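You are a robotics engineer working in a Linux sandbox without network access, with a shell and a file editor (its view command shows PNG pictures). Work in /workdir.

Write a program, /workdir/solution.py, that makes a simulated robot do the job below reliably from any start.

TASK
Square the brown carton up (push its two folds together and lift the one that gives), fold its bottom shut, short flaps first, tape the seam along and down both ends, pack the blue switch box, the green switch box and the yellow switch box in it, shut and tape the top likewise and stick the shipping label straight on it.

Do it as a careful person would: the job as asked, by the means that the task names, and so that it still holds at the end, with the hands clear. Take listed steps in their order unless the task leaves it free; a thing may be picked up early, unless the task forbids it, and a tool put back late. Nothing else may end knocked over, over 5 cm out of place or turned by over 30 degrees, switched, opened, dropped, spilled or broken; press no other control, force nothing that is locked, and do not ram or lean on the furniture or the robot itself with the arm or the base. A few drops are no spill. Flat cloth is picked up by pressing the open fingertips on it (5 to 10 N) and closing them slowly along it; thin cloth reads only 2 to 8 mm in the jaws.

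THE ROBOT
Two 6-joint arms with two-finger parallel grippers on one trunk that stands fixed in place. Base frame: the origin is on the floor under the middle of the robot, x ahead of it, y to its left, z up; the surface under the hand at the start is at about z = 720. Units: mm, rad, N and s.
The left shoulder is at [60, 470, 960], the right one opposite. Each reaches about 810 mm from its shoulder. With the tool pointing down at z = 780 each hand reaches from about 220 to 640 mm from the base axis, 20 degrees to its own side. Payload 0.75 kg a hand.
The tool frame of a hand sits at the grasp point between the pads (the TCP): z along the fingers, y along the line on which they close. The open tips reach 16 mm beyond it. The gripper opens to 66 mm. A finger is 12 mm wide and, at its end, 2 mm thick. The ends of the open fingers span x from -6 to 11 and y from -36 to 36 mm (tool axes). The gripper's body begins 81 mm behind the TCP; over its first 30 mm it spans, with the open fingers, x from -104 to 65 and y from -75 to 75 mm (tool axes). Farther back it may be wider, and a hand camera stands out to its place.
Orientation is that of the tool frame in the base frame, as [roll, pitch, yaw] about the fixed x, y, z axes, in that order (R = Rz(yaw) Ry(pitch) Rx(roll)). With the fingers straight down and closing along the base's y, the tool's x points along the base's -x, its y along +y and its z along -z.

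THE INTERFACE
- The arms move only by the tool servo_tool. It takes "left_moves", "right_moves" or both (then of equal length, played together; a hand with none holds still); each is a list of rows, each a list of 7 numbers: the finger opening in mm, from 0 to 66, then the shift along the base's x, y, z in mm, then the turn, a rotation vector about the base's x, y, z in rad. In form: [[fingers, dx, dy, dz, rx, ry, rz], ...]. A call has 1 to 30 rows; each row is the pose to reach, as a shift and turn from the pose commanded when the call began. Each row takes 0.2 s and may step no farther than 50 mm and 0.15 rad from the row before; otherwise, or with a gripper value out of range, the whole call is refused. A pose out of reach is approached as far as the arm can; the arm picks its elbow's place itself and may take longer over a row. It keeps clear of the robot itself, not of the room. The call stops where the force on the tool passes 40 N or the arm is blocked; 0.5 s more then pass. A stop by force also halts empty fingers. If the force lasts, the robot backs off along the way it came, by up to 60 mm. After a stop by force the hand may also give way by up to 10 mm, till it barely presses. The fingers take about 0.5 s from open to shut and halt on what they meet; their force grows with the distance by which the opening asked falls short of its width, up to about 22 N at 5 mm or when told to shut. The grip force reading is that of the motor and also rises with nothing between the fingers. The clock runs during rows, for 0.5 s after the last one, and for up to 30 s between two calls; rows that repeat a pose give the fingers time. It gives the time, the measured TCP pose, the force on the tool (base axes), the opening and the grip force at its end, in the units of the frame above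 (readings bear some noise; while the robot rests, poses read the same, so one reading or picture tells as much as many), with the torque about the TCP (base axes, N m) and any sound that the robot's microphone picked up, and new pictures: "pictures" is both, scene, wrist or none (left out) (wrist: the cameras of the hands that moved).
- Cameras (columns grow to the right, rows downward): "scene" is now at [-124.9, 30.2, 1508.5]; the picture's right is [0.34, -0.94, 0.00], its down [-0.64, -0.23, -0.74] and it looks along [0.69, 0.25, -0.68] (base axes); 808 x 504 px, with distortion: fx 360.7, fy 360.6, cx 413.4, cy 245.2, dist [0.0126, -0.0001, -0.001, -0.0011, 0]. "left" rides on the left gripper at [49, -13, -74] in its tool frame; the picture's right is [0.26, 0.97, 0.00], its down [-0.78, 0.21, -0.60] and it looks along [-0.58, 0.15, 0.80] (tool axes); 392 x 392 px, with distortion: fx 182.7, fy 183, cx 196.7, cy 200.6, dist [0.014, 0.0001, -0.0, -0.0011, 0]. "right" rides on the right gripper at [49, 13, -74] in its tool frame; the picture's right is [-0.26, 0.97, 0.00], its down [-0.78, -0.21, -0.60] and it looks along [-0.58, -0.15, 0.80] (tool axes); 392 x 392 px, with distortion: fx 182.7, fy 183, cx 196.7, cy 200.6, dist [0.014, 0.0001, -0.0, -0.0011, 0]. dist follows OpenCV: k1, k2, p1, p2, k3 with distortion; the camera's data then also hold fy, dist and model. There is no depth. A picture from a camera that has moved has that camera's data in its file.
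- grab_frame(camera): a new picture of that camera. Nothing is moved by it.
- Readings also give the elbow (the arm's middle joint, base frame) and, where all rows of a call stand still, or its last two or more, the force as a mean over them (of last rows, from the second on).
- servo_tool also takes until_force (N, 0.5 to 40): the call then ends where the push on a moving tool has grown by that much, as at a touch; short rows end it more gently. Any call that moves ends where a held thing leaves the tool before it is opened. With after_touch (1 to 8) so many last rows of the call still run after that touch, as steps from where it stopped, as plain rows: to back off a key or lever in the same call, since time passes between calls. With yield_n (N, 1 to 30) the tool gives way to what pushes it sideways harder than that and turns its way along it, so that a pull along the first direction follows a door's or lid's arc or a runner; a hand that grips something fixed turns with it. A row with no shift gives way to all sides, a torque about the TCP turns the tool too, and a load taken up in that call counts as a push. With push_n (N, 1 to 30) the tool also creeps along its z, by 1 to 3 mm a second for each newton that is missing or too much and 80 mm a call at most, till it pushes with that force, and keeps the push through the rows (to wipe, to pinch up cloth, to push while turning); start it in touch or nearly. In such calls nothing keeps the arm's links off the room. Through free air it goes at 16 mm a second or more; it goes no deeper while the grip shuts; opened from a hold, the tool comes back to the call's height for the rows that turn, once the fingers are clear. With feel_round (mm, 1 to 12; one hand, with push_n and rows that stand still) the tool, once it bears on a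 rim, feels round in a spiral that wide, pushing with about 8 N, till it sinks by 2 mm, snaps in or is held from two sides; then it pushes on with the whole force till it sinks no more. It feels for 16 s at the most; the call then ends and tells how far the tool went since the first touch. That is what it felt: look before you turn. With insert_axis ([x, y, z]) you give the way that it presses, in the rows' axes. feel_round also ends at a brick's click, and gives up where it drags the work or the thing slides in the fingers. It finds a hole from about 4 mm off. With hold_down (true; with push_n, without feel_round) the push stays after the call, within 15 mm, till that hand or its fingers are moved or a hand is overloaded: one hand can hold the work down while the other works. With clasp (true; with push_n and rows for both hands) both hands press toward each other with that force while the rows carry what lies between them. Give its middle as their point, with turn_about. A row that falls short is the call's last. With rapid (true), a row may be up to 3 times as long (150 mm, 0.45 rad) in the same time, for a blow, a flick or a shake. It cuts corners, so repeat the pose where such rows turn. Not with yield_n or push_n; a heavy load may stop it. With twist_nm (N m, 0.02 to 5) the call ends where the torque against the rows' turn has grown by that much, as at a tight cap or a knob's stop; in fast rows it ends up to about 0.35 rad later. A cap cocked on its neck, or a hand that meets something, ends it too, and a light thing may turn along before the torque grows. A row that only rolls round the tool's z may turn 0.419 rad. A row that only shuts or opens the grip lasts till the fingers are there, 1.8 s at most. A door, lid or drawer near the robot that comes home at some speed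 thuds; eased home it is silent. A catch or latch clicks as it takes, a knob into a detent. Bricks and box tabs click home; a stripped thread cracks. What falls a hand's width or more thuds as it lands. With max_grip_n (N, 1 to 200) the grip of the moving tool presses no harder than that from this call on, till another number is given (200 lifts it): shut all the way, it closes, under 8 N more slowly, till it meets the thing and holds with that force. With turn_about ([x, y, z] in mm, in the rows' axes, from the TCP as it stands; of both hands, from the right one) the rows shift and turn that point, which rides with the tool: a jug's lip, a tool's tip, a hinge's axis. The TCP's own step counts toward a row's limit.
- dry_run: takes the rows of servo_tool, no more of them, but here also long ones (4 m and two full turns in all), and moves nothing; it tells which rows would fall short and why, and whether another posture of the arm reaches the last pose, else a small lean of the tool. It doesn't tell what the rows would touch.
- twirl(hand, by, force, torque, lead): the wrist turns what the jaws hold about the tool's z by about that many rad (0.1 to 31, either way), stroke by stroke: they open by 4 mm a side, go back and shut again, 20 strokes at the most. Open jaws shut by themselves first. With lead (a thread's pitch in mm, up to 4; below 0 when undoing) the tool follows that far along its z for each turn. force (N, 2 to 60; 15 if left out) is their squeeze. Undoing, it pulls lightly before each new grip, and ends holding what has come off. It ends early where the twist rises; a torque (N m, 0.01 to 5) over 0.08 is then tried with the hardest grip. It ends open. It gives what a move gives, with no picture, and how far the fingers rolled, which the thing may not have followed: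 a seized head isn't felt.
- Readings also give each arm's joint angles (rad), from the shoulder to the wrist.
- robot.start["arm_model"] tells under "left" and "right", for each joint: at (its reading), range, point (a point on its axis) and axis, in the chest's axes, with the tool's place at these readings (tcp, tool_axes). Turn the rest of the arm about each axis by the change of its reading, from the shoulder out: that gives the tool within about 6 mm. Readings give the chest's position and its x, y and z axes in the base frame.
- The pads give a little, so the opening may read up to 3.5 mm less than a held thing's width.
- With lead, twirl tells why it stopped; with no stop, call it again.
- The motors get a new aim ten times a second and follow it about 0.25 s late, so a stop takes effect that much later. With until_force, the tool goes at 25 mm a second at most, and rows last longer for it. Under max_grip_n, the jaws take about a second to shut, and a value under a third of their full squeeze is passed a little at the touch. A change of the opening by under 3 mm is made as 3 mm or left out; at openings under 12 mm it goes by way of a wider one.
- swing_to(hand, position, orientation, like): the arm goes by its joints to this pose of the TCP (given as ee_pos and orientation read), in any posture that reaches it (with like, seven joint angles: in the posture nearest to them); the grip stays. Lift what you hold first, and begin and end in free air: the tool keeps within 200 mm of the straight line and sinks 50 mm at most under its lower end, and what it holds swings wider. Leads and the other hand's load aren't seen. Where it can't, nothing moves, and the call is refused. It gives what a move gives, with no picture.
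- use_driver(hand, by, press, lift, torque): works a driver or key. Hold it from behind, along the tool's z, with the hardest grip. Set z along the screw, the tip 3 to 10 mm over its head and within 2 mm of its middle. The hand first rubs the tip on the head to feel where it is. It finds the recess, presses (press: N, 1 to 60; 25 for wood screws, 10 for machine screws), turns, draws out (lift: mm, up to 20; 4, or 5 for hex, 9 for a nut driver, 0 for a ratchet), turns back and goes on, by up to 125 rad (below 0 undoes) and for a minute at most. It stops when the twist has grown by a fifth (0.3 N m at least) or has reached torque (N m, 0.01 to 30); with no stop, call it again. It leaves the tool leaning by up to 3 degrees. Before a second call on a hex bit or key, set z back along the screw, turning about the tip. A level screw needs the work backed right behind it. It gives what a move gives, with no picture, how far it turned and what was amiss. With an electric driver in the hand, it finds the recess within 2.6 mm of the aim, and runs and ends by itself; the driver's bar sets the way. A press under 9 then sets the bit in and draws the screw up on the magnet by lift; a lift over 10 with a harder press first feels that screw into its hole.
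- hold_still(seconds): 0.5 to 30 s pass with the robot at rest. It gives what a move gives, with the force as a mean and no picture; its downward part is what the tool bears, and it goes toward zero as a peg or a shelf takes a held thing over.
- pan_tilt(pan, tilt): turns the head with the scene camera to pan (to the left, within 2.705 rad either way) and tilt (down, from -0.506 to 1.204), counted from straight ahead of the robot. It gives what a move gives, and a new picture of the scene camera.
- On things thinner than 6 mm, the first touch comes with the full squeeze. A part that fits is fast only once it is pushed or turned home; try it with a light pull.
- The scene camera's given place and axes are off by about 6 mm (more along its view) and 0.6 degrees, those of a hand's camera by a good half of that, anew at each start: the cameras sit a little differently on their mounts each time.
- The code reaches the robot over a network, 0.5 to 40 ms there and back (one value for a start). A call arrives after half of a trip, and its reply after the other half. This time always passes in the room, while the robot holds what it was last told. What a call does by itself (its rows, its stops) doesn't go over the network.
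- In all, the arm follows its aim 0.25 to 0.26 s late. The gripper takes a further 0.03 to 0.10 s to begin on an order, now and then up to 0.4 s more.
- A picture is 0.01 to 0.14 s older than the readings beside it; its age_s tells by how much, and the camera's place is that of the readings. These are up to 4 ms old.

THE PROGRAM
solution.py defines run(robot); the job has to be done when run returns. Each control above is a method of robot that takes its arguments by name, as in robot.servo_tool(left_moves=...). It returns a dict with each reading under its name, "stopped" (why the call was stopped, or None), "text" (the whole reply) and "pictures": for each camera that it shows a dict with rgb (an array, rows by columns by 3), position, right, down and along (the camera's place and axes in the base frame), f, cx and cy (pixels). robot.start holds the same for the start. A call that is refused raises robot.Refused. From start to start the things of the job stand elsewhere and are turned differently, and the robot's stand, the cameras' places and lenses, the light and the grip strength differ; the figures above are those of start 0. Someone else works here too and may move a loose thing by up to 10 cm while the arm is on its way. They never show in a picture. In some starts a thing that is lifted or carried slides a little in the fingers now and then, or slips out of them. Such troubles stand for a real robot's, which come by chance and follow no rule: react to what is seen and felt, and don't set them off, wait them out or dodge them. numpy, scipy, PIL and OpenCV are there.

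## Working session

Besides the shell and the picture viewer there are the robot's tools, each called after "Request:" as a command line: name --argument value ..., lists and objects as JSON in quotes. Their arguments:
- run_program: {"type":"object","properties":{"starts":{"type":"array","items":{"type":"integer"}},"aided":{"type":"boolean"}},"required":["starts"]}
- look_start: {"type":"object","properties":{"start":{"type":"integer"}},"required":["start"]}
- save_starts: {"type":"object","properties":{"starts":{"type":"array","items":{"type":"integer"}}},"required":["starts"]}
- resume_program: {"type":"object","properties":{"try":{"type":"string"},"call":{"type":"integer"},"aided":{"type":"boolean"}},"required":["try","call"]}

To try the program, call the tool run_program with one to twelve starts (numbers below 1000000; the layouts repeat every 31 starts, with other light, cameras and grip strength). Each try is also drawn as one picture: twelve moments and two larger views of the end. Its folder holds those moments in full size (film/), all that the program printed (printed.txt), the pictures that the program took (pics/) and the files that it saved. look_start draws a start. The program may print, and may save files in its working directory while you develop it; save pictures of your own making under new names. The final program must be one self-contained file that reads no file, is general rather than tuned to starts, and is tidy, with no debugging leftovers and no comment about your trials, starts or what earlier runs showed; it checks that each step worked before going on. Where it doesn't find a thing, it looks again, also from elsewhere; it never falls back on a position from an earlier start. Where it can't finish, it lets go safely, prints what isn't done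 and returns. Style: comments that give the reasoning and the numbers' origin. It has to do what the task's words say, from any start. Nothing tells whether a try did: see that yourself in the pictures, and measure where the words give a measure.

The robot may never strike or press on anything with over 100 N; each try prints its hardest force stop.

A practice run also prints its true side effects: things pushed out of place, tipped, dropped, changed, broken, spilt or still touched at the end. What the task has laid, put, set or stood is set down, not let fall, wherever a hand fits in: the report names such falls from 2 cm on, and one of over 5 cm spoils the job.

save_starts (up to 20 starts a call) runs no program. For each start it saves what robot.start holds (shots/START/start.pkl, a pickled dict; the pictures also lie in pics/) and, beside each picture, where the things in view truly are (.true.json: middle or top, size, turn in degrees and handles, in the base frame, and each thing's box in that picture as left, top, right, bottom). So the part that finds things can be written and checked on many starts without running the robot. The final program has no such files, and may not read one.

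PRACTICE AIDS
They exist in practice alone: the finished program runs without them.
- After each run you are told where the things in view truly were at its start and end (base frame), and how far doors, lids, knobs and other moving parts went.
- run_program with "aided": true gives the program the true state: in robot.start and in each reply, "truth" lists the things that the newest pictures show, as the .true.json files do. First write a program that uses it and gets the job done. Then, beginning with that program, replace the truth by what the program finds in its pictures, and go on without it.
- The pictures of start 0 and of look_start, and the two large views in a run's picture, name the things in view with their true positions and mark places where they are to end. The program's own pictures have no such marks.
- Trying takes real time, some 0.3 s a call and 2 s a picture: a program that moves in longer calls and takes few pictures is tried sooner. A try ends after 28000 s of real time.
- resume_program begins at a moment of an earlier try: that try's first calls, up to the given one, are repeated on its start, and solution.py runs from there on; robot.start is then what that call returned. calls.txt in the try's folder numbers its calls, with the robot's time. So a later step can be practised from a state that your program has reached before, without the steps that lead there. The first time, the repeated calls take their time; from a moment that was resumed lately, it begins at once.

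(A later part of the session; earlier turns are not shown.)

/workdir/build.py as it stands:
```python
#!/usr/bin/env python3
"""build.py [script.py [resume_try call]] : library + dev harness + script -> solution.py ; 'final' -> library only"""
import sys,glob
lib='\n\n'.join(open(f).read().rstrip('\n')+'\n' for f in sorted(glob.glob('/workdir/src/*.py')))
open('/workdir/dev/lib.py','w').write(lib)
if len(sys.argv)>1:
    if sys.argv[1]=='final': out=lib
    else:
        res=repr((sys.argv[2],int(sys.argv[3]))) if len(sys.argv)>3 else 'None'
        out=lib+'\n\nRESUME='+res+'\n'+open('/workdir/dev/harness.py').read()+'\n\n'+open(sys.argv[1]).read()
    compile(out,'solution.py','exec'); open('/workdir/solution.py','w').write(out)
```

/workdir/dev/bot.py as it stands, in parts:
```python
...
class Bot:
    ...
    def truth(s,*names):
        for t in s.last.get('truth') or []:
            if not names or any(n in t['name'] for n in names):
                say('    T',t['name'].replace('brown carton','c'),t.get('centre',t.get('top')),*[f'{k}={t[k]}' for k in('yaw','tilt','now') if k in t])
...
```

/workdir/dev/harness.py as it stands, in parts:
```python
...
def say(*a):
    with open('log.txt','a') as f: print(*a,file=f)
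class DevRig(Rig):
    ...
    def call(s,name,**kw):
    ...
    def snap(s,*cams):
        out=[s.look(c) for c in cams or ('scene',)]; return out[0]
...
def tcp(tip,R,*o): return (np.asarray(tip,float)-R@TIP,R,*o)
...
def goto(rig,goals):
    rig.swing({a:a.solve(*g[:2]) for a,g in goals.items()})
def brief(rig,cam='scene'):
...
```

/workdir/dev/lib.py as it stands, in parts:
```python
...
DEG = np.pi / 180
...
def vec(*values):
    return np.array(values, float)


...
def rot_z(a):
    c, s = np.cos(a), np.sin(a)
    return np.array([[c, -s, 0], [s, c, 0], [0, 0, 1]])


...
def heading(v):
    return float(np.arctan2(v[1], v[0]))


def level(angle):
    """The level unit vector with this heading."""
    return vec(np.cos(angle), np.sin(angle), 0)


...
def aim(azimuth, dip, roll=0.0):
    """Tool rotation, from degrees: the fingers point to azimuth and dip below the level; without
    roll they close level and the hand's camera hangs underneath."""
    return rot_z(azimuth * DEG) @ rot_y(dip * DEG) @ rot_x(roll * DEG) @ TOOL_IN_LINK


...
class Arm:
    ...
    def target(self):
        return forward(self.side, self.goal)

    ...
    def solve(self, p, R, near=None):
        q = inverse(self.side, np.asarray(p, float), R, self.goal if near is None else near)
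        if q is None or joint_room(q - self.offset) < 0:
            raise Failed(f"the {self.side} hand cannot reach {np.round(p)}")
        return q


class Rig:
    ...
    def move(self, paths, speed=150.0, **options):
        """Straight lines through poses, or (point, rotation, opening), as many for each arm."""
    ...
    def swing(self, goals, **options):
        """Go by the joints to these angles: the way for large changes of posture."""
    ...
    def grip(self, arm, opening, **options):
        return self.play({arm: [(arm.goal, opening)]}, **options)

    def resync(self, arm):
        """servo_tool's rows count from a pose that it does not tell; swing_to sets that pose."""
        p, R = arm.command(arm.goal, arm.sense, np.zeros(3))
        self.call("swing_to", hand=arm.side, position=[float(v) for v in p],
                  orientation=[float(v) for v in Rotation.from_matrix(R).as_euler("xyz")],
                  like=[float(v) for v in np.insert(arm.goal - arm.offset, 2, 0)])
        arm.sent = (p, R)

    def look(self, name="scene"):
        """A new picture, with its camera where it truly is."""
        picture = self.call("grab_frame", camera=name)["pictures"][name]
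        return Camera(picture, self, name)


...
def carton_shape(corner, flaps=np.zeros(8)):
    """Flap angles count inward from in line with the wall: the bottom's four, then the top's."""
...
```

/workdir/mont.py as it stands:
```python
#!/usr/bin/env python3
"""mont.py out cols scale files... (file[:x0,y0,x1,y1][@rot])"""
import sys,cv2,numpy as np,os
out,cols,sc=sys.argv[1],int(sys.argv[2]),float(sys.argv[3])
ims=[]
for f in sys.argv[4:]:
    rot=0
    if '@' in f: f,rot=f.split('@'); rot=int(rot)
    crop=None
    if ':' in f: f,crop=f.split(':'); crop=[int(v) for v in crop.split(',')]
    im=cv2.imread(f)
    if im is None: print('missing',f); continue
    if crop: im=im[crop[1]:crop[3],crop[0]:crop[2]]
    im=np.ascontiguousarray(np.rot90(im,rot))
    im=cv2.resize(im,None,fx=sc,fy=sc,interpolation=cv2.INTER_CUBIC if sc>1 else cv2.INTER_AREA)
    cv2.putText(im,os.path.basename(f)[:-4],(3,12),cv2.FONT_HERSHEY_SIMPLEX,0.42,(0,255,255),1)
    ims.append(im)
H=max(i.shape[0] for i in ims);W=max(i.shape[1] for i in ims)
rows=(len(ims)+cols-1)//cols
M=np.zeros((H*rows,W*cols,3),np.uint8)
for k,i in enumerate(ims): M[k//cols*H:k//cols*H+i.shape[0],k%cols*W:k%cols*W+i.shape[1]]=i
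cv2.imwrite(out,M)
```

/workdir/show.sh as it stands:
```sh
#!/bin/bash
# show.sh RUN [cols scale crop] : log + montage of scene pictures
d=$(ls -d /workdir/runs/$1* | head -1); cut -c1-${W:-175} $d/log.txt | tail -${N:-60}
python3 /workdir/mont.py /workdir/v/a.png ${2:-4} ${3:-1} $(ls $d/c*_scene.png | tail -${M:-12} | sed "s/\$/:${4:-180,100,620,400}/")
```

Request:
resume_program --try "015_start1" --call 67 --aided true

```text
start 1: the program ran to its end; ended at 99 s after 21 calls; force stops 1, the hardest at 40 N; side effects: ship carton right is still touched; picture: runs/016_start1/film.png
truly, at the start (base frame, mm): blue switch box middle [446.0, 123.0, 743.0], turned 10.0 degrees; brown carton inside top [331.0, -77.0, 803.0], turned -87.0 degrees; green switch box middle [434.0, 207.0, 743.0], turned 2.0 degrees; yellow switch box middle [428.0, 296.0, 743.0], turned 9.0 degrees; shipping label middle [609.0, 221.0, 795.0], turned -105.0 degrees; brown carton left wall middle [373.0, -44.0, 728.0], turned to 2.0 degrees (shut 90.0, open 0.0); brown carton left bottom flap middle [286.0, -49.0, 728.0], turned to 0.0 degrees (shut 90.0, open 0.0); brown carton front bottom flap middle [284.0, -80.0, 722.0], turned to 0.0 degrees (shut 90.0, open 0.0); brown carton left top flap middle [461.0, -39.0, 728.0], turned to 0.0 degrees (shut 90.0, open 0.0); brown carton front top flap middle [466.0, -69.0, 722.0], turned to 0.0 degrees (shut 90.0, open 0.0); brown carton back wall middle [385.0, -234.0, 731.0], turned to 178.0 degrees (shut 90.0, open 0.0); brown carton back bottom flap middle [293.0, -239.0, 731.0], turned to 0.0 degrees (shut 90.0, open 0.0); brown carton back top flap middle [476.0, -229.0, 731.0], turned to 0.0 degrees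 (shut 90.0, open 0.0); label feeder middle [634.0, 214.0, 757.0], turned -105.0 degrees
truly, at the end (base frame, mm): brown carton middle [390.0, -223.0, 722.0], turned -88.0 degrees; blue switch box middle [446.0, 123.0, 743.0], turned 10.0 degrees; brown carton inside top [346.0, -225.0, 803.0], turned -88.0 degrees; green switch box middle [434.0, 207.0, 743.0], turned 2.0 degrees; yellow switch box middle [428.0, 296.0, 743.0], turned 9.0 degrees; shipping label middle [609.0, 221.0, 795.0], turned -105.0 degrees; brown carton left wall middle [386.0, -107.0, 804.0], turned to 92.8 degrees (shut 90.0, open 0.0); brown carton right wall middle [394.0, -331.0, 804.0], turned to 92.8 degrees (shut 90.0, open 0.0); brown carton back wall middle [390.0, -215.0, 885.0], turned to 87.2 degrees (shut 90.0, open 0.0); brown carton left bottom flap middle [299.0, -110.0, 804.0], turned to -0.0 degrees (shut 90.0, open 0.0); brown carton left top flap middle [473.0, -104.0, 803.0], turned to -0.0 degrees (shut 90.0, open 0.0); brown carton right bottom flap middle [307.0, -334.0, 803.0], turned to -0.0 degrees (shut 90.0, open 0.0); brown carton right top flap middle [482.0, -327.0, 803.0], turned to -0.0 degrees (shut 90.0, open 0.0); brown carton back bottom flap middle [299.0, -218.0, 885.0], turned to 0.0 degrees (shut 90.0, open 0.0); brown carton back top flap middle [481.0, -211.0, 885.0], turned to 0.0 degrees (shut 90.0, open 0.0); brown carton front bottom flap middle [299.0, -226.0, 722.0], turned to 0.7 degrees (shut 90.0, open 0.0)
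truly, parts that move: brown carton left wall turns from 90 (shut) to 0 (open) degrees: 2 at the start, 2 to 135 on the way, 92.8 at the end; brown carton left bottom flap turns from 90 (shut) to 0 (open) degrees: 0 at the start, 0 to 0 on the way, -0 at the end; brown carton front bottom flap turns from 90 (shut) to 0 (open) degrees: 0 at the start, 0 to 0.7 on the way, 0.7 at the end; brown carton left top flap turns from 90 (shut) to 0 (open) degrees: 0 at the start, 0 to 0 on the way, -0 at the end; brown carton front top flap turns from 90 (shut) to 0 (open) degrees: 0 at the start, 0 to 0.7 on the way, 0.6 at the end; brown carton back wall turns from 90 (shut) to 0 (open) degrees: 178 at the start, 45 to 178 on the way, 87.2 at the end; brown carton back bottom flap turns from 90 (shut) to 0 (open) degrees: 0 at the start, 0 to 0 on the way, 0 at the end; brown carton back top flap turns from 90 (shut) to 0 (open) degrees: 0 at the start, 0 to 0 on the way, 0 at the end
```

```bash
cd /workdir; M=10 ./show.sh 016 5 0.8
```

```text
#68 t82.6 l tip[377.   36.8 722.1] e[4.3 1.5 2.3] a[-0.1 -0.5  0. ] F[ 0.4  8.2 -0.1] w66.0 
#68 t82.6 r tip[ 396.1 -342.2  780.2] e[ 0.4 -2.5  0.1] a[ 0.2 -0.2 -0.1] F[ 0.4 -9.7 -1.3] w66.0 
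#69 t83.9 l tip[381.9  10.1 721.8] e[7.4 5.5 2.5] a[ 0.4 -0.6 -0.5] F[-5.2 14.9  4.5] w66.0 
#69 t83.9 r tip[ 396.  -340.1  826.7] e[ 0.4 -1.9  0.8] a[-0.  -0.2 -0.7] F[ 0.3 -6.4 -0.3] w66.0 
   T#70 wall [43.5] bottom FLBR ? 0 0 -0 top 0 0 0 -0 ([380.0, -106.0, 722.0], -87.0, 0)
#71 t85.2 l tip[385.    0.7 722.8] e[0. 0. 0.] a[0. 0. 0.] F[ 0.4 -1.8  3.1] w65.9 stopped in row 4 (left hand): the force on the tool passed its limit at 40 N (the readings
#71 t85.2 r tip[ 399.4 -340.6  839.1] e[0. 0. 0.] a[0. 0. 0.] F[ 0.7 -2.2  1.1] w66.0 stopped in row 4 (left hand): the force on the tool passed its limit at 40 N (the reading
   T#72 wall [47.5] bottom FLBR ? 0 0 -0 top 0 0 0 -0 ([383.0, -116.0, 724.0], -87.0, 1)
#73 t87.5 l tip[384.5 -61.  733.8] e[ 6.1 -6.  15.1] a[-1.1 -1.5 -0.3] F[ 0.2  1.  -0.3] w66.0 
#73 t87.5 r tip[ 394.2 -291.5  878.1] e[1.  2.6 5.7] a[ 0.8 -1.2  0.1] F[-1.4 -1.7 -0.9] w66.0 
   T#74 wall [95.8] bottom FLBR ? 0 0 -0 top 1 0 0 -0 ([384.0, -177.0, 731.0], -87.0, 4)
#75 t89.3 l tip[382.6 -68.9 789.4] e[ 3.9 -6.4 13.8] a[-1.1 -0.9 -0.2] F[ 2.2 -1.  -3.7] w66.0 
#75 t89.3 r tip[ 393.  -290.   878.6] e[-0.2  4.1  6.2] a[ 0.8 -1.   0.3] F[-0.3 -1.8 -0.3] w66.0 
   T#76 wall [109.5] bottom FLBR ? 0 0 -0 top 1 0 0 -0 ([382.0, -179.0, 758.0], -87.0, 18)
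#77 t91.0 l tip[381.1 -91.3 841.3] e[ 1.  -6.9 12.6] a[-1.2 -1.  -0.4] F[ 0.2  1.  -3.4] w66.0 
#77 t91.0 r tip[ 393.6 -286.9  875.3] e[0.6 6.7 3.4] a[ 0.7 -0.8  0.1] F[2.4 0.1 0.4] w66.0 
   T#78 wall [124.8] bottom FLBR 0 -0 0 -0 top ? -0 0 -0 ([386.0, -216.0, 758.0], -87.0, 19)
#79 t92.5 l tip[ 391.2 -116.9  880.5] e[8.9 2.2 6.5] a[-0.1 -1.   0. ] F[-4.8 12.  -1.1] w66.0 
#79 t92.5 r tip[ 398.  -295.7  877.4] e[ 4.9 -2.7  6. ] a[ 0.3 -0.9 -0.6] F[ 3.2 -5.8  2.6] w66.0 
   T#80 wall [135.0] bottom FLBR 1 -0 0 -0 top 1 -0 0 -0 ([390.0, -237.0, 774.0], -87.0, 29)
#81 t94.1 l tip[385.1 -88.6 839.3] e[ 4.9 -4.2 10.7] a[-0.7 -1.4 -0.6] F[ 4.6 -2.9 -2.2] w66.0 
#81 t94.1 r tip[ 395.5 -289.4  876.8] e[2.4 4.  5. ] a[ 1.  -1.   0.1] F[-1.7 -2.4  2.6] w65.9 
   T#82 wall [121.3] bottom FLBR 1 -0 0 -0 top ? -0 0 -0 ([389.0, -226.0, 747.0], -87.0, 13)
#83 t95.8 l tip[381.1 -68.4 790.7] e[ 2.4 -6.  15.2] a[-0.9 -1.4 -0.5] F[ 0.4 -0.2  1.8] w66.0 
#83 t95.8 r tip[ 395.7 -289.7  877.2] e[2.6 4.5 4.8] a[ 0.7 -0.8  0.2] F[-1.2 -1.   3.1] w65.8 
   T#84 wall [107.9] bottom FLBR 1 -0 0 -0 top ? -0 0 -0 ([390.0, -223.0, 722.0], -88.0, 1)
#85 t97.4 l tip[380.8 -58.7 728.1] e[ 2.6 -3.8  9.5] a[-0.6 -1.1 -0.4] F[-2.6  2.5  2.4] w66.0 
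#85 t97.4 r tip[ 396.6 -289.4  877.8] e[3.5 4.8 5.5] a[ 0.7 -0.8  0.1] F[-1.   0.2  4.6] w65.9 
   T#86 wall [107.9] bottom FLBR 1 -0 0 -0 top ? -0 0 -0 ([390.0, -223.0, 722.0], -88.0, 0)
#87 t99.0 l tip[381.3 -59.3 728.9] e[ 3.1 -4.4 10.3] a[-0.8 -1.1 -0.3] F[-2.6  2.4  2.8] w66.0 
#87 t99.0 r tip[ 399.7 -331.5  884.1] e[ 2.6 15.9 26.1] a[ 2.3 -3.   0.3] F[-8.2  1.9 37.9] w66.0 
   T#88 wall [92.8] bottom FLBR 1 -0 0 -0 top ? -0 0 -0 ([390.0, -223.0, 722.0], -88.0, 0)
real time 43 cpu 1
```

View /workdir/v/a.png

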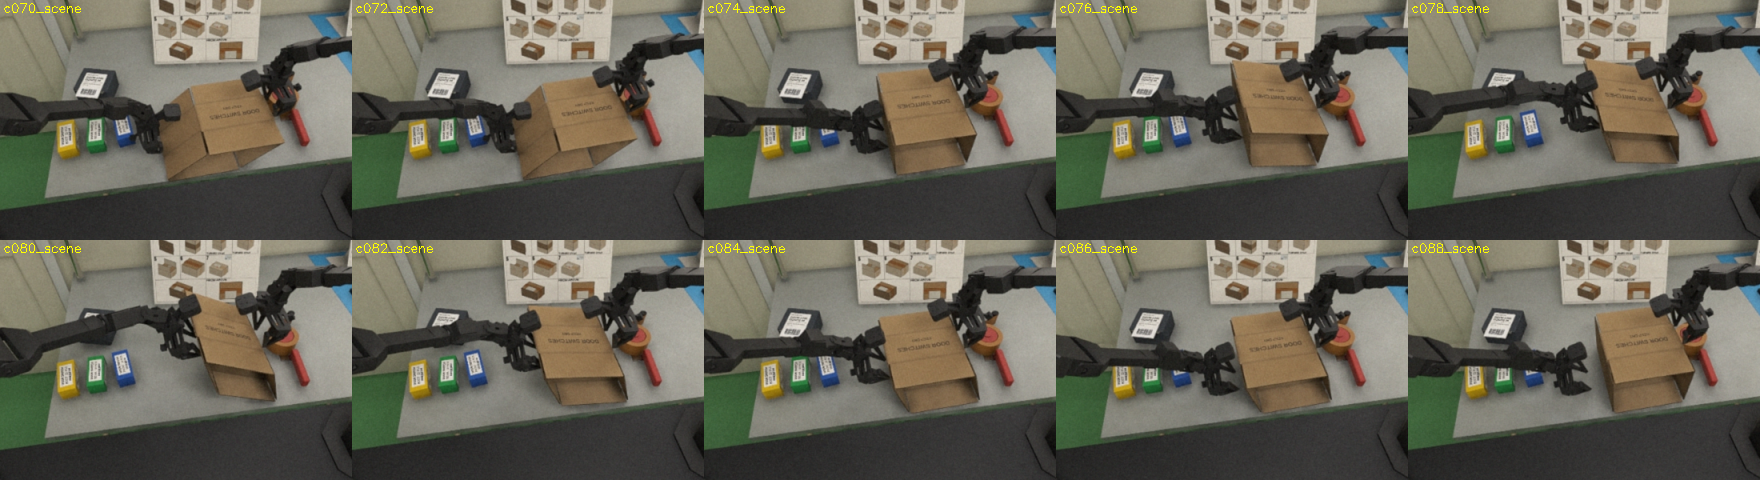

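```bash
cd /workdir; cat >> dev/harness.py <<'E'
def tpose(rig,shift=(4,1,0)):
    """true pose of the carton from the truth list (needs a picture just before)"""
    t=rig.truth; P=[];Q=[]; f=lambda k:k in t and t[k]['n']==rig.n
    w=[t[k]['now'] if 'back' not in k else 180-t[k]['now'] for k in ('c left wall','c right wall','c back wall') if f(k)]
    w=w[0]*DEG if w else np.pi/2; names=('front','left','back','right')
    fl=[t[f'c {s} {e} flap']['now']*DEG if f(f'c {s} {e} flap') else 0 for e in('bottom','top') for s in names]
    sh=carton_shape(w,fl)
    for k,c in zip(['c']+[f'c {s} wall' for s in names[1:]]+[f'c {s} {e} flap' for e in('bottom','top') for s in names],sh.centres):
        if f(k): P.append(c);Q.append(t[k]['centre'])
    P,Q=np.array(P),np.array(Q); R=Rotation.align_vectors(Q-Q.mean(0),P-P.mean(0))[0].as_matrix()
    return (Q.mean(0)-R@P.mean(0)+shift,R),w,fl
E
cat > dev/s2.py <<'E'
def main(rig):
    L,Rr=rig.arms
    p,R=Rr.pose; rig.move({Rr:[(p+vec(0,-10,50),R)],L:[(L.target[0]+vec(0,25,60),L.target[1])]}); brief(rig)
    rig.move({Rr:[(p+vec(0,-40,90),R)],L:[(L.target[0]+vec(0,25,130),L.target[1])]}); 
    for a in rig.arms: rig.resync(a)
    brief(rig); (p0,Rc),w,fl=tpose(rig); say(p0,w/DEG)
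    W=lambda *v:p0+Rc@vec(*v); az=heading(Rc[:,0])/DEG
    L.opening=Rr.opening=0
    def hands(a,r=60,out=4):
        o={}
        for arm,s in ((L,-1),(Rr,1)):
            a_=a*DEG; tip=W(s*(110-r*np.sin(a_)+out*np.cos(a_)),-47-r*np.cos(a_)-out*np.sin(a_),110)
            o[arm]=tcp(tip,aim(az+(25 if s<0 else 150),35,90*0))
        return o
    P=lambda *hs:{a:[h[a] for h in hs] for a in rig.arms}
    h=hands(0,60,30); goto(rig,{a:(v[0]+Z*100,v[1]) for a,v in h.items()}); rig.move(P(h))
    for a in (15,30,50):
        rig.move(P(hands(a)),60); brief(rig)
    rig.move(P(hands(25),hands(0)),60); brief(rig)
    for a in (50,70,90):
        rig.move(P(hands(a-20),hands(a)),60); brief(rig)
    rig.move(P(hands(60),hands(30)),60); brief(rig)
E
python3 build.py dev/s2.py 016_start1 88
```

```text
(no output)
```

Request:
resume_program --try "016_start1" --call 88 --aided true

```text
start 1: the program ran to its end; ended at 118 s after 24 calls; force stops 1, the hardest at 40 N; side effects: ship carton back bottom is still touched; picture: runs/017_start1/film.png
truly, at the start (base frame, mm): blue switch box middle [446.0, 123.0, 743.0], turned 10.0 degrees; brown carton inside top [331.0, -77.0, 803.0], turned -87.0 degrees; green switch box middle [434.0, 207.0, 743.0], turned 2.0 degrees; yellow switch box middle [428.0, 296.0, 743.0], turned 9.0 degrees; shipping label middle [609.0, 221.0, 795.0], turned -105.0 degrees; brown carton left wall middle [373.0, -44.0, 728.0], turned to 2.0 degrees (shut 90.0, open 0.0); brown carton left bottom flap middle [286.0, -49.0, 728.0], turned to 0.0 degrees (shut 90.0, open 0.0); brown carton front bottom flap middle [284.0, -80.0, 722.0], turned to 0.0 degrees (shut 90.0, open 0.0); brown carton left top flap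 middle [461.0, -39.0, 728.0], turned to 0.0 degrees (shut 90.0, open 0.0); brown carton front top flap middle [466.0, -69.0, 722.0], turned to 0.0 degrees (shut 90.0, open 0.0); brown carton back wall middle [385.0, -234.0, 731.0], turned to 178.0 degrees (shut 90.0, open 0.0); brown carton back bottom flap middle [293.0, -239.0, 731.0], turned to 0.0 degrees (shut 90.0, open 0.0); brown carton back top flap middle [476.0, -229.0, 731.0], turned to 0.0 degrees (shut 90.0, open 0.0); label feeder middle [634.0, 214.0, 757.0], turned -105.0 degrees
truly, at the end (base frame, mm): brown carton middle [384.0, -211.0, 722.0], turned -82.0 degrees; blue switch box middle [446.0, 123.0, 743.0], turned 10.0 degrees; brown carton inside top [340.0, -217.0, 803.0], turned -82.0 degrees; green switch box middle [434.0, 207.0, 743.0], turned 2.0 degrees; yellow switch box middle [428.0, 296.0, 743.0], turned 9.0 degrees; shipping label middle [609.0, 221.0, 795.0], turned -105.0 degrees; brown carton back bottom flap middle [310.0, -345.0, 826.0], turned to 1.7 degrees (shut 90.0, open 0.0); brown carton left bottom flap middle [291.0, -173.0, 776.0], turned to -0.0 degrees (shut 90.0, open 0.0); brown carton right bottom flap middle [320.0, -394.0, 772.0], turned to -0.4 degrees (shut 90.0, open 0.0); brown carton back wall middle [400.0, -334.0, 827.0], turned to 140.8 degrees (shut 90.0, open 0.0); brown carton left wall middle [377.0, -162.0, 776.0], turned to 39.2 degrees (shut 90.0, open 0.0); brown carton front bottom flap middle [293.0, -223.0, 723.0], turned to 1.3 degrees (shut 90.0, open 0.0); brown carton right wall middle [407.0, -382.0, 773.0], turned to 39.2 degrees (shut 90.0, open 0.0); brown carton left top flap middle [464.0, -150.0, 776.0], turned to -0.0 degrees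 (shut 90.0, open 0.0); brown carton back top flap middle [491.0, -322.0, 827.0], turned to 0.0 degrees (shut 90.0, open 0.0); brown carton right top flap middle [493.0, -371.0, 773.0], turned to 0.5 degrees (shut 90.0, open 0.0)
truly, parts that move: brown carton left wall turns from 90 (shut) to 0 (open) degrees: 2 at the start, 2 to 135 on the way, 39.2 at the end; brown carton left bottom flap turns from 90 (shut) to 0 (open) degrees: 0 at the start, 0 to 0 on the way, -0 at the end; brown carton front bottom flap turns from 90 (shut) to 0 (open) degrees: 0 at the start, 0 to 1.8 on the way, 1.3 at the end; brown carton left top flap turns from 90 (shut) to 0 (open) degrees: 0 at the start, 0 to 0 on the way, -0 at the end; brown carton front top flap turns from 90 (shut) to 0 (open) degrees: 0 at the start, 0 to 0.7 on the way, 0.6 at the end; brown carton back wall turns from 90 (shut) to 0 (open) degrees: 178 at the start, 45 to 178 on the way, 140.8 at the end; brown carton back bottom flap turns from 90 (shut) to 0 (open) degrees: 0 at the start, 0 to 3 on the way, 1.7 at the end; brown carton back top flap turns from 90 (shut) to 0 (open) degrees: 0 at the start, 0 to 0 on the way, 0 at the end
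```

```bash
cd /workdir; M=10 ./show.sh 017 5 0.8
```

```text
#89 t100.1 r tip[ 402.  -339.8  939.1] e[2.1 1.6 4.6] a[ 0.4 -0.4  0. ] F[-0.4  0.8 -2.4] w66.0 
#89 t100.1 l tip[382.9 -34.  789.5] e[ 4.6 -4.  10.9] a[-0.9 -1.3 -0.5] F[ 2.7 -3.  -3.4] w66.0 
   T#90 wall [78.2] bottom FLBR 1 -0 0 -0 top ? -0 0 -0 ([390.0, -223.0, 722.0], -88.0, 0)
#91 t101.7 r tip[ 401.6 -368.9  978.4] e[1.7 2.4 3.9] a[ 0.7 -0.7 -0. ] F[-0.3  0.5 -2.6] w66.0 
#91 t101.7 l tip[382.9  -9.6 917.8] e[ 4.7 -4.6  9.2] a[-0.9 -0.9 -0.1] F[-0.4 -0.2 -2.7] w66.0 
   T#94 wall [77.1] bottom FLBR ? -0 0 -0 top ? -0 0 -0 ([390.0, -223.0, 722.0], -88.0, 0)
[ 394.2 -221.9  723.6] 77.1
#95 t105.7 l tip[280.1 -85.4 932.8] e[-1.9  0.8 -0.9] a[ 0.4 -0.4 -0.7] F[ 1.7 -3.9 -2.3] w0.0 
#95 t105.7 r tip[ 292.5 -367.3  933. ] e[-0.2 -1.2 -0.3] a[-0.5  0.1  0.2] F[ 1.4 -1.  -0.2] w0.0 
#96 t107.3 l tip[280.1 -85.7 831.6] e[-1.8  0.5 -2.1] a[ 0.3 -0.  -0.4] F[-0.1  1.2  2.2] w0.0 
#96 t107.3 r tip[ 292.6 -366.4  832.4] e[-0.2 -0.4 -1.1] a[ 0.2 -0.  -0.2] F[ 0.8 -0.9  1. ] w0.0 
#97 t108.7 l tip[ 284.4 -127.3  832.3] e[-0.2  0.5 -1.3] a[ 0.3 -0.2 -0.1] F[-1.3  3.2  1.7] w0.0 
#97 t108.7 r tip[ 291.6 -325.   833.4] e[-0.6 -0.6 -0. ] a[-0.2 -0.  -0. ] F[ 2.8 -0.5 -1.3] w0.0 
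   T#98 wall [40.6] bottom FLBR 2 -0 2 -0 top ? -0 0 0 ([384.0, -216.0, 723.0], -84.0, 2)
#99 t109.6 l tip[ 289.1 -141.3  832.9] e[-1.1  1.1 -0.7] a[ 0.5 -0.1 -0.1] F[-1.4  3.4  2.2] w0.0 
#99 t109.6 r tip[ 295.  -310.3  831.9] e[-1.6 -1.  -1.6] a[-0.   0.3 -0.2] F[-1.2  0.5  3. ] w0.0 
   T#100 wall [39.8] bottom FLBR 2 -0 2 -0 top ? -0 0 0 ([384.0, -215.0, 723.0], -84.0, 2)
#101 t110.6 l tip[ 304.  -157.4  831.9] e[ 0.8  1.5 -1.7] a[0.1 0.1 0. ] F[-1.6  2.5  2.5] w0.0 
#101 t110.6 r tip[ 308.2 -293.5  834.1] e[-0.1 -1.5  0.6] a[-0.  -0.2 -0.1] F[-2.  -1.2  1.2] w0.0 
   T#102 wall [40.1] bottom FLBR 2 -0 2 -0 top ? -0 0 0 ([384.0, -215.0, 723.0], -84.0, 2)
#103 t112.3 l tip[ 281.  -114.1  833.2] e[-1.9 -1.8 -0.5] a[-0.2  0.3 -0.1] F[ 2.3 -3.2 -2.5] w0.0 
#103 t112.3 r tip[ 290.5 -339.7  833.3] e[-1.2  0.3 -0.3] a[ 0.1 -0.3  0.1] F[ 1.5  0.1 -2. ] w0.0 
   T#104 wall [40.4] bottom FLBR 1 -0 2 -0 top ? -0 0 0 ([384.0, -215.0, 723.0], -84.0, 1)
#105 t114.0 l tip[ 302.3 -159.5  832. ] e[-0.9 -0.6 -1.7] a[ 0.1 -0.1 -0. ] F[-0.4  3.5  2.2] w0.0 
#105 t114.0 r tip[ 308.7 -292.5  833.9] e[ 0.4 -0.4  0.4] a[-0.2 -0.1  0. ] F[-1.1 -0.1  2.2] w0.0 
   T#106 wall [40.1] bottom FLBR 1 -0 2 -0 top ? -0 0 0 ([384.0, -215.0, 723.0], -84.0, 1)
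#107 t115.2 l tip[ 319.7 -169.   831.6] e[-1.3  0.8 -2.1] a[ 0.1 -0.3 -0.1] F[-0.3  2.8  2.5] w0.0 
#107 t115.2 r tip[ 326.1 -279.6  834.4] e[0.9 0.2 0.9] a[-0.2 -0.2  0.1] F[-1.3 -0.1  2.2] w0.0 
   T#108 wall [39.6] bottom FLBR 2 -0 2 -0 top ? -0 0 0 ([383.0, -214.0, 723.0], -84.0, 2)
#109 t116.3 l tip[ 341.7 -173.6  831.9] e[ 0.3  0.4 -1.7] a[ 0.4 -0.5 -0.3] F[-0.9  3.6  1.8] w0.0 
#109 t116.3 r tip[ 345.6 -274.5  831.3] e[ 0.3 -0.5 -2.2] a[-0.2 -0.  -0.1] F[-2.3 -0.3  2.5] w0.0 
   T#110 wall [37.7] bottom FLBR 1 -0 2 -0 top 1 -0 0 ? ([384.0, -211.0, 723.0], -83.0, 1)
#111 t118.1 l tip[ 289.7 -143.9  831.9] e[-0.5 -1.3 -1.8] a[-0.3  0.2  0.1] F[ 1.2 -3.3 -2.7] w0.0 
#111 t118.1 r tip[ 294.8 -309.7  833.2] e[-1.8 -0.4 -0.3] a[ 0.1 -0.   0.1] F[ 1.6 -0.1 -1.7] w0.0 
   T#112 wall [39.2] bottom FLBR 1 -0 2 -0 top ? -0 0 0 ([384.0, -211.0, 722.0], -82.0, 0)
real time 46 cpu 1
```

View /workdir/v/a.png

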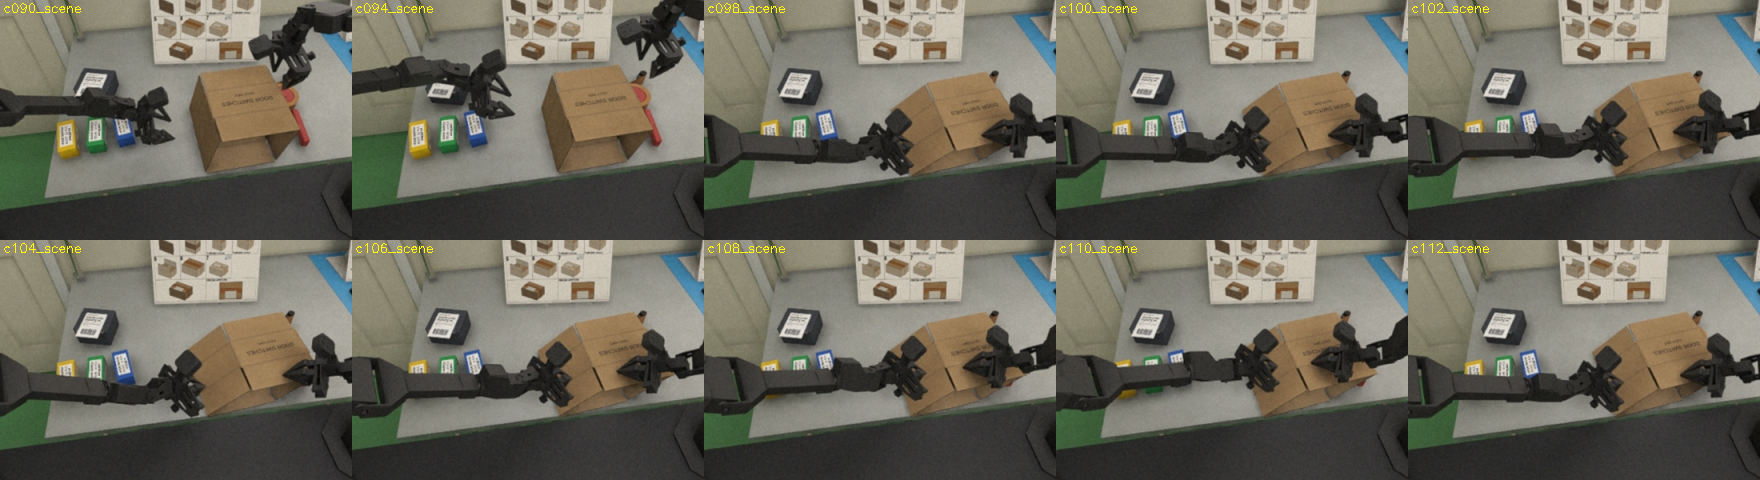

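```bash
cd /workdir; cat >> dev/harness.py <<'E'
def gun_truth(rig,cam='scene'):
    rig.look(cam); t=rig.truth.get('red tape gun')
    say(f'   G#{rig.n}',{k:v for k,v in t.items() if k not in('name','box')} if t else None); return t
E
cat > dev/s4.py <<'E'
def main(rig):
    L,A=rig.arms; t=gun_truth(rig); yaw=t['yaw']; Rg=rot_z(yaw*DEG); g0=vec(*t['centre'][:2],720)+vec(4,1,0)-Rg@vec(-36,-9,0)
    tip=g0+Rg@vec(-82,-20,17); R=aim(yaw,90); A.opening=50
    goto(rig,{A:tcp(tip+140*Z,R)}); rig.move({A:[tcp(tip+60*Z,R)]}); rig.snap('right'); rig.move({A:[tcp(tip,R)]},80); rig.snap('right')
    rig.grip(A,0); gun_truth(rig,'right')
    for h in (10,30,80):
        rig.move({A:[tcp(tip+h*Z,R)]},40); gun_truth(rig,'right')
    say(rig.call('hold_still',seconds=2)['text']); gun_truth(rig,'right'); gun_truth(rig)
E
python3 build.py dev/s4.py 009_start1 41
```

```text
(no output)
```

Request:
resume_program --try "009_start1" --call 41 --aided true

```text
start 1: the program ran to its end; ended at 77 s after 17 calls; force stops 0; side effects: ship gun is still touched; picture: runs/018_start1/film.png
truly, at the start (base frame, mm): blue switch box middle [446.0, 123.0, 743.0], turned 10.0 degrees; brown carton inside top [331.0, -77.0, 803.0], turned -87.0 degrees; green switch box middle [434.0, 207.0, 743.0], turned 2.0 degrees; yellow switch box middle [428.0, 296.0, 743.0], turned 9.0 degrees; shipping label middle [609.0, 221.0, 795.0], turned -105.0 degrees; brown carton left wall middle [373.0, -44.0, 728.0], turned to 2.0 degrees (shut 90.0, open 0.0); brown carton left bottom flap middle [286.0, -49.0, 728.0], turned to 0.0 degrees (shut 90.0, open 0.0); brown carton front bottom flap middle [284.0, -80.0, 722.0], turned to 0.0 degrees (shut 90.0, open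 0.0); brown carton left top flap middle [461.0, -39.0, 728.0], turned to 0.0 degrees (shut 90.0, open 0.0); brown carton front top flap middle [466.0, -69.0, 722.0], turned to 0.0 degrees (shut 90.0, open 0.0); brown carton back wall middle [385.0, -234.0, 731.0], turned to 178.0 degrees (shut 90.0, open 0.0); brown carton back bottom flap middle [293.0, -239.0, 731.0], turned to 0.0 degrees (shut 90.0, open 0.0); brown carton back top flap middle [476.0, -229.0, 731.0], turned to 0.0 degrees (shut 90.0, open 0.0); label feeder middle [634.0, 214.0, 757.0], turned -105.0 degrees
truly, at the end (base frame, mm): blue switch box middle [446.0, 123.0, 743.0], turned 10.0 degrees; brown carton inside top [331.0, -77.0, 803.0], turned -87.0 degrees; green switch box middle [434.0, 207.0, 743.0], turned 2.0 degrees; yellow switch box middle [428.0, 296.0, 743.0], turned 9.0 degrees; shipping label middle [609.0, 221.0, 795.0], turned -105.0 degrees; red tape gun middle [449.0, -430.0, 826.0], turned -6.0 degrees; brown carton right wall middle [386.0, -264.0, 725.0], turned to 2.0 degrees (shut 90.0, open 0.0); brown carton right top flap middle [474.0, -259.0, 725.0], turned to -0.0 degrees (shut 90.0, open 0.0); brown carton back wall middle [385.0, -234.0, 731.0], turned to 178.0 degrees (shut 90.0, open 0.0); brown carton back top flap middle [476.0, -229.0, 731.0], turned to 0.0 degrees (shut 90.0, open 0.0); brown carton back bottom flap middle [293.0, -239.0, 731.0], turned to 0.0 degrees (shut 90.0, open 0.0); brown carton front top flap middle [466.0, -69.0, 722.0], turned to 0.0 degrees (shut 90.0, open 0.0); brown carton front bottom flap middle [284.0, -80.0, 722.0], turned to 0.0 degrees (shut 90.0, open 0.0); brown carton left wall middle [373.0, -44.0, 728.0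], turned to 2.0 degrees (shut 90.0, open 0.0); brown carton left top flap middle [461.0, -39.0, 728.0], turned to 0.0 degrees (shut 90.0, open 0.0); brown carton left bottom flap middle [286.0, -49.0, 728.0], turned to 0.0 degrees (shut 90.0, open 0.0)
truly, parts that move: brown carton left wall turns from 90 (shut) to 0 (open) degrees: 2 at the start, 2 to 2 on the way, 2 at the end; brown carton left bottom flap turns from 90 (shut) to 0 (open) degrees: 0 at the start, 0 to 0 on the way, 0 at the end; brown carton front bottom flap turns from 90 (shut) to 0 (open) degrees: 0 at the start, 0 to 0 on the way, 0 at the end; brown carton left top flap turns from 90 (shut) to 0 (open) degrees: 0 at the start, 0 to 0 on the way, 0 at the end; brown carton front top flap turns from 90 (shut) to 0 (open) degrees: 0 at the start, 0 to 0 on the way, 0 at the end; brown carton back wall turns from 90 (shut) to 0 (open) degrees: 178 at the start, 178 to 178 on the way, 178 at the end; brown carton back bottom flap turns from 90 (shut) to 0 (open) degrees: 0 at the start, 0 to 0 on the way, 0 at the end; brown carton back top flap turns from 90 (shut) to 0 (open) degrees: 0 at the start, 0 to 0 on the way, 0 at the end
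```

```bash
cd /workdir; d=runs/018_start1; cut -c1-200 $d/log.txt | grep -v '^left\|^chest\|^head\|elbow\|joint'; python3 mont.py v/a.png 4 1 $(ls $d/c*_right.png | sed 's/$/@2/') $(ls $d/c*_scene.png | tail -1):400,60,792,452
```

```text
   G#42 {'centre': [449.0, -437.0, 749.0], 'size': [307.0, 125.0, 58.0], 'yaw': -5.0, 'tilt': 0, 'foot_top_z': [720.0, 778.0], 'handles': [[355.0, -446.0, 749.0]], 'n': 42}
#43 t67.3 r tip[ 406.9 -445.1  876.3] e[ 0.6 -2.2 -0.7] a[ 0.  -0.  -0.1] F[ 0.  -0.6  1.7] w50.0 
#44 t68.4 r tip[ 406.1 -444.1  798.1] e[-0.1 -1.2  1.1] a[ 0.3 -0.1 -0.1] F[-0.7 -0.4  0.9] w50.0 
#46 t69.7 r tip[ 405.6 -443.7  735.2] e[-0.5 -0.8 -1.8] a[ 0.2  0.3 -0. ] F[ 0.4 -0.2  1.3] w50.0 
#48 t70.7 r tip[ 405.5 -443.2  734.2] e[-0.7 -0.3 -2.9] a[ 0.1  0.2 -0.3] F[ 0.1 -0.7  6. ] w21.8 
   G#49 {'centre': [451.0, -432.0, 749.0], 'size': [307.0, 125.0, 58.0], 'yaw': -7.0, 'tilt': 0, 'foot_top_z': [720.0, 778.0], 'handles': [[356.0, -437.0, 749.0]], 'n': 49}
#50 t71.6 r tip[ 402.2 -443.2  742.8] e[-3.8 -0.3 -4.2] a[ 0.1  0.8 -0.3] F[ 2.4  0.8 -7.5] w21.7 
   G#51 {'centre': [448.0, -431.0, 755.0], 'size': [307.0, 125.0, 58.0], 'yaw': -6.0, 'tilt': 2, 'foot_top_z': [720.0, 790.0], 'handles': [[353.0, -438.0, 759.0]], 'n': 51}
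#52 t72.7 r tip[ 401.8 -443.   763. ] e[-4.2 -0.1 -4. ] a[-0.1  0.9 -0.3] F[ 0.3  0.7 -7.1] w21.7 
   G#53 {'centre': [447.0, -430.0, 775.0], 'size': [307.0, 125.0, 58.0], 'yaw': -6.0, 'tilt': 3, 'foot_top_z': [738.0, 812.0], 'handles': [[352.0, -438.0, 779.0]], 'n': 53}
#54 t74.7 r tip[ 404.4 -442.5  813.8] e[-1.6  0.4 -3.3] a[ 0.   0.7 -0.3] F[-0.1  0.2 -6.9] w21.7 
   G#55 {'centre': [449.0, -430.0, 825.0], 'size': [307.0, 125.0, 58.0], 'yaw': -6.0, 'tilt': 3, 'foot_top_z': [788.0, 862.0], 'handles': [[354.0, -438.0, 830.0]], 'n': 55}
time_s: 77.2
right_ee_pos: [401.5, -442.5, 831.1]
right_orientation: [3.126, -0.031, 3.077]
right_ft_force: [1.2, 0.5, -6.3]
right_mean force: [0.88, 0.06, -6.9]
right_ft_torque: [0.0, 0.22, 0.0]
right_grip_width: 21.7
right_gripper_force: 33.2
   G#57 {'centre': [449.0, -430.0, 826.0], 'size': [307.0, 125.0, 58.0], 'yaw': -6.0, 'tilt': 3, 'foot_top_z': [789.0, 863.0], 'handles': [[355.0, -438.0, 831.0]], 'n': 57}
   G#58 {'centre': [449.0, -430.0, 826.0], 'size': [307.0, 125.0, 58.0], 'yaw': -6.0, 'tilt': 3, 'foot_top_z': [789.0, 863.0], 'handles': [[355.0, -438.0, 831.0]], 'n': 58}
real time 24 cpu 1
```

View /workdir/v/a.png

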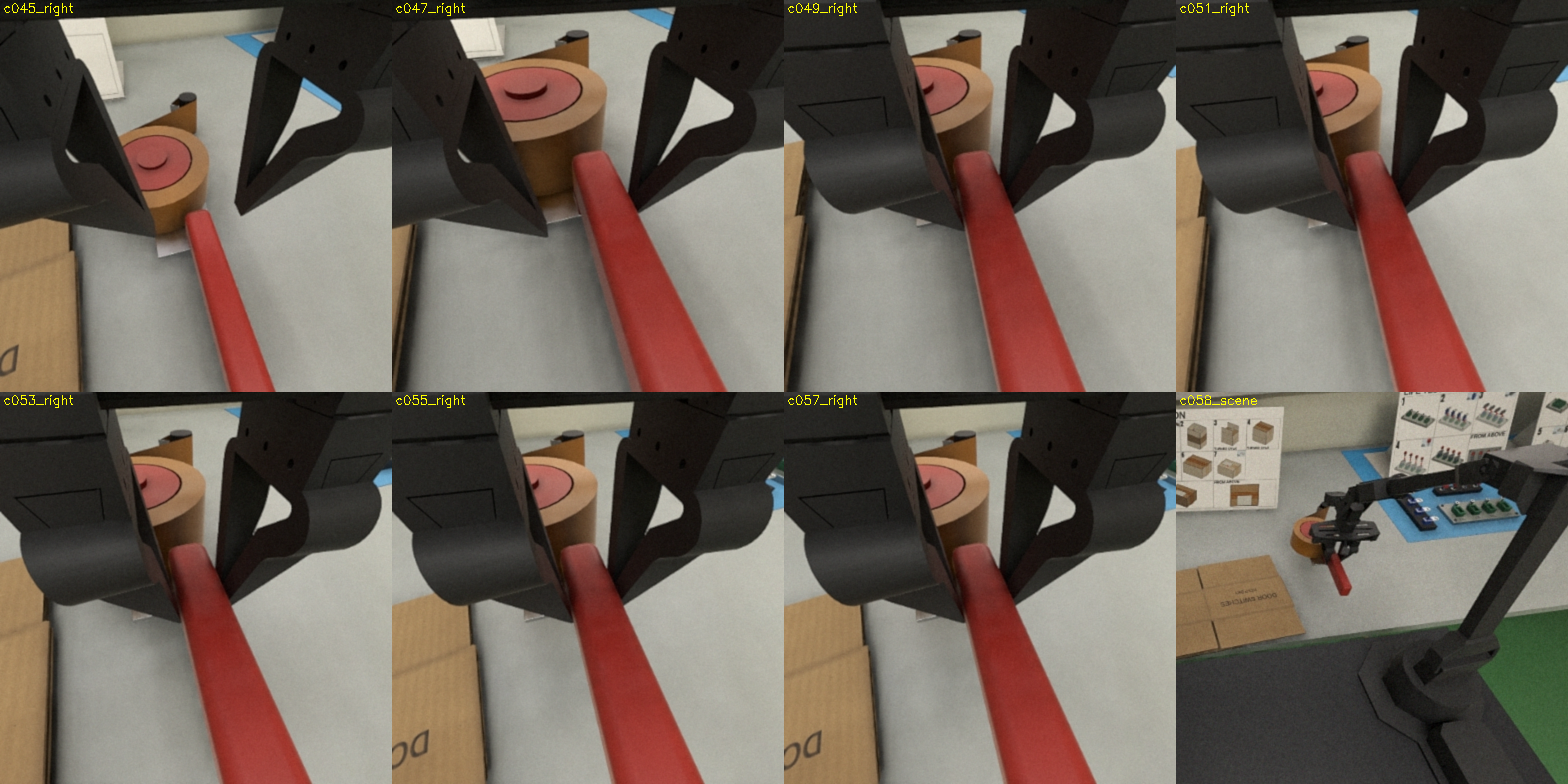

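```bash
cd /workdir; cat > dev/s4.py <<'E'
ROLLER=vec(-183.5,-37,8)
def gpose(c,t,phi):
    u=-Z*np.cos(phi*DEG)+t*np.sin(phi*DEG); w=np.cross(Z,t); R=np.column_stack([-u,np.cross(w,u),-w]); return c-R@ROLLER,R
def main(rig):
    L,A=rig.arms; A.load=(0.42,vec(-55,10,0)); t=level(170*DEG)
    c=vec(490,-230,733+12)
    p,R=A.target; rig.move({A:[(p+vec(-20,40,150),R)]})
    q=A.solve(*gpose(c+90*Z,t,15)); say(A.goal,q*100)
    rig.swing({A:q}); gun_truth(rig,'right'); rig.snap()
    Rl=aim(-55,50); tip=vec(380,-20,733); goto(rig,{L:tcp(tip+90*Z,Rl)}); rig.move({L:[tcp(tip+15*Z,Rl)]}); rig.move({L:[tcp(tip,Rl)]},40,push={L:-10*Z})
    rig.move({A:[gpose(c+15*Z,t,15)]},80); rig.snap('left')
    for h in (5,0): rig.move({A:[gpose(c+h*Z,t,15)]},30)
    rig.move({A:[gpose(c,t,15)]},30,push={A:-5*Z}); gun_truth(rig,'right'); rig.snap('left')
    for s in (15,40,90,140):
        rig.move({A:[gpose(c+s*t,t,15)]},40,push={A:-5*Z}); gun_truth(rig,'right'); rig.snap('left')
    rig.snap()
E
python3 build.py dev/s4.py 018_start1 58
```

```text
(no output)
```

Request:
resume_program --try "018_start1" --call 58 --aided true

```text
start 1: the program ran to its end; ended at 101 s after 27 calls; force stops 0; side effects: ship carton left is still touched; ship gun is still touched; picture: runs/019_start1/film.png
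truly, at the start (base frame, mm): blue switch box middle [446.0, 123.0, 743.0], turned 10.0 degrees; brown carton inside top [331.0, -77.0, 803.0], turned -87.0 degrees; green switch box middle [434.0, 207.0, 743.0], turned 2.0 degrees; yellow switch box middle [428.0, 296.0, 743.0], turned 9.0 degrees; shipping label middle [609.0, 221.0, 795.0], turned -105.0 degrees; brown carton left wall middle [373.0, -44.0, 728.0], turned to 2.0 degrees (shut 90.0, open 0.0); brown carton left bottom flap middle [286.0, -49.0, 728.0], turned to 0.0 degrees (shut 90.0, open 0.0); brown carton front bottom flap middle [284.0, -80.0, 722.0], turned to 0.0 degrees (shut 90.0, open 0.0); brown carton left top flap middle [461.0, -39.0, 728.0], turned to 0.0 degrees (shut 90.0, open 0.0); brown carton front top flap middle [466.0, -69.0, 722.0], turned to 0.0 degrees (shut 90.0, open 0.0); brown carton back wall middle [385.0, -234.0, 731.0], turned to 178.0 degrees (shut 90.0, open 0.0); brown carton back bottom flap middle [293.0, -239.0, 731.0], turned to 0.0 degrees (shut 90.0, open 0.0); brown carton back top flap middle [476.0, -229.0, 731.0], turned to 0.0 degrees (shut 90.0, open 0.0); label feeder middle [634.0, 214.0, 757.0], turned -105.0 degrees
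truly, at the end (base frame, mm): brown carton middle [380.0, -82.0, 722.0], turned -87.0 degrees; blue switch box middle [446.0, 123.0, 743.0], turned 10.0 degrees; brown carton inside top [335.0, -84.0, 803.0], turned -87.0 degrees; green switch box middle [434.0, 207.0, 743.0], turned 2.0 degrees; yellow switch box middle [428.0, 296.0, 743.0], turned 9.0 degrees; shipping label middle [609.0, 221.0, 795.0], turned -105.0 degrees; brown carton left wall middle [378.0, -52.0, 728.0], turned to 2.0 degrees (shut 90.0, open 0.0); red tape gun middle [432.0, -226.0, 865.0], turned 163.0 degrees; brown carton left bottom flap middle [291.0, -57.0, 728.0], turned to 0.0 degrees (shut 90.0, open 0.0); brown carton left top flap middle [465.0, -47.0, 728.0], turned to 0.0 degrees (shut 90.0, open 0.0); brown carton front bottom flap middle [288.0, -87.0, 722.0], turned to 0.1 degrees (shut 90.0, open 0.0); brown carton front top flap middle [471.0, -77.0, 722.0], turned to 0.0 degrees (shut 90.0, open 0.0); brown carton back wall middle [388.0, -241.0, 731.0], turned to 178.0 degrees (shut 90.0, open 0.0); brown carton back top flap middle [480.0, -236.0, 731.0], turned to 0.4 degrees (shut 90.0, open 0.0); brown carton back bottom flap middle [297.0, -246.0, 731.0], turned to 0.0 degrees (shut 90.0, open 0.0); label feeder middle [634.0, 214.0, 757.0], turned -105.0 degrees
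truly, parts that move: brown carton left wall turns from 90 (shut) to 0 (open) degrees: 2 at the start, 2 to 2 on the way, 2 at the end; brown carton left bottom flap turns from 90 (shut) to 0 (open) degrees: 0 at the start, 0 to 0 on the way, 0 at the end; brown carton front bottom flap turns from 90 (shut) to 0 (open) degrees: 0 at the start, 0 to 0.1 on the way, 0.1 at the end; brown carton left top flap turns from 90 (shut) to 0 (open) degrees: 0 at the start, 0 to 0 on the way, 0 at the end; brown carton front top flap turns from 90 (shut) to 0 (open) degrees: 0 at the start, 0 to 0 on the way, 0 at the end; brown carton back wall turns from 90 (shut) to 0 (open) degrees: 178 at the start, 178 to 178 on the way, 178 at the end; brown carton back bottom flap turns from 90 (shut) to 0 (open) degrees: 0 at the start, 0 to 0 on the way, 0 at the end; brown carton back top flap turns from 90 (shut) to 0 (open) degrees: 0 at the start, 0 to 0.5 on the way, 0.4 at the end
```

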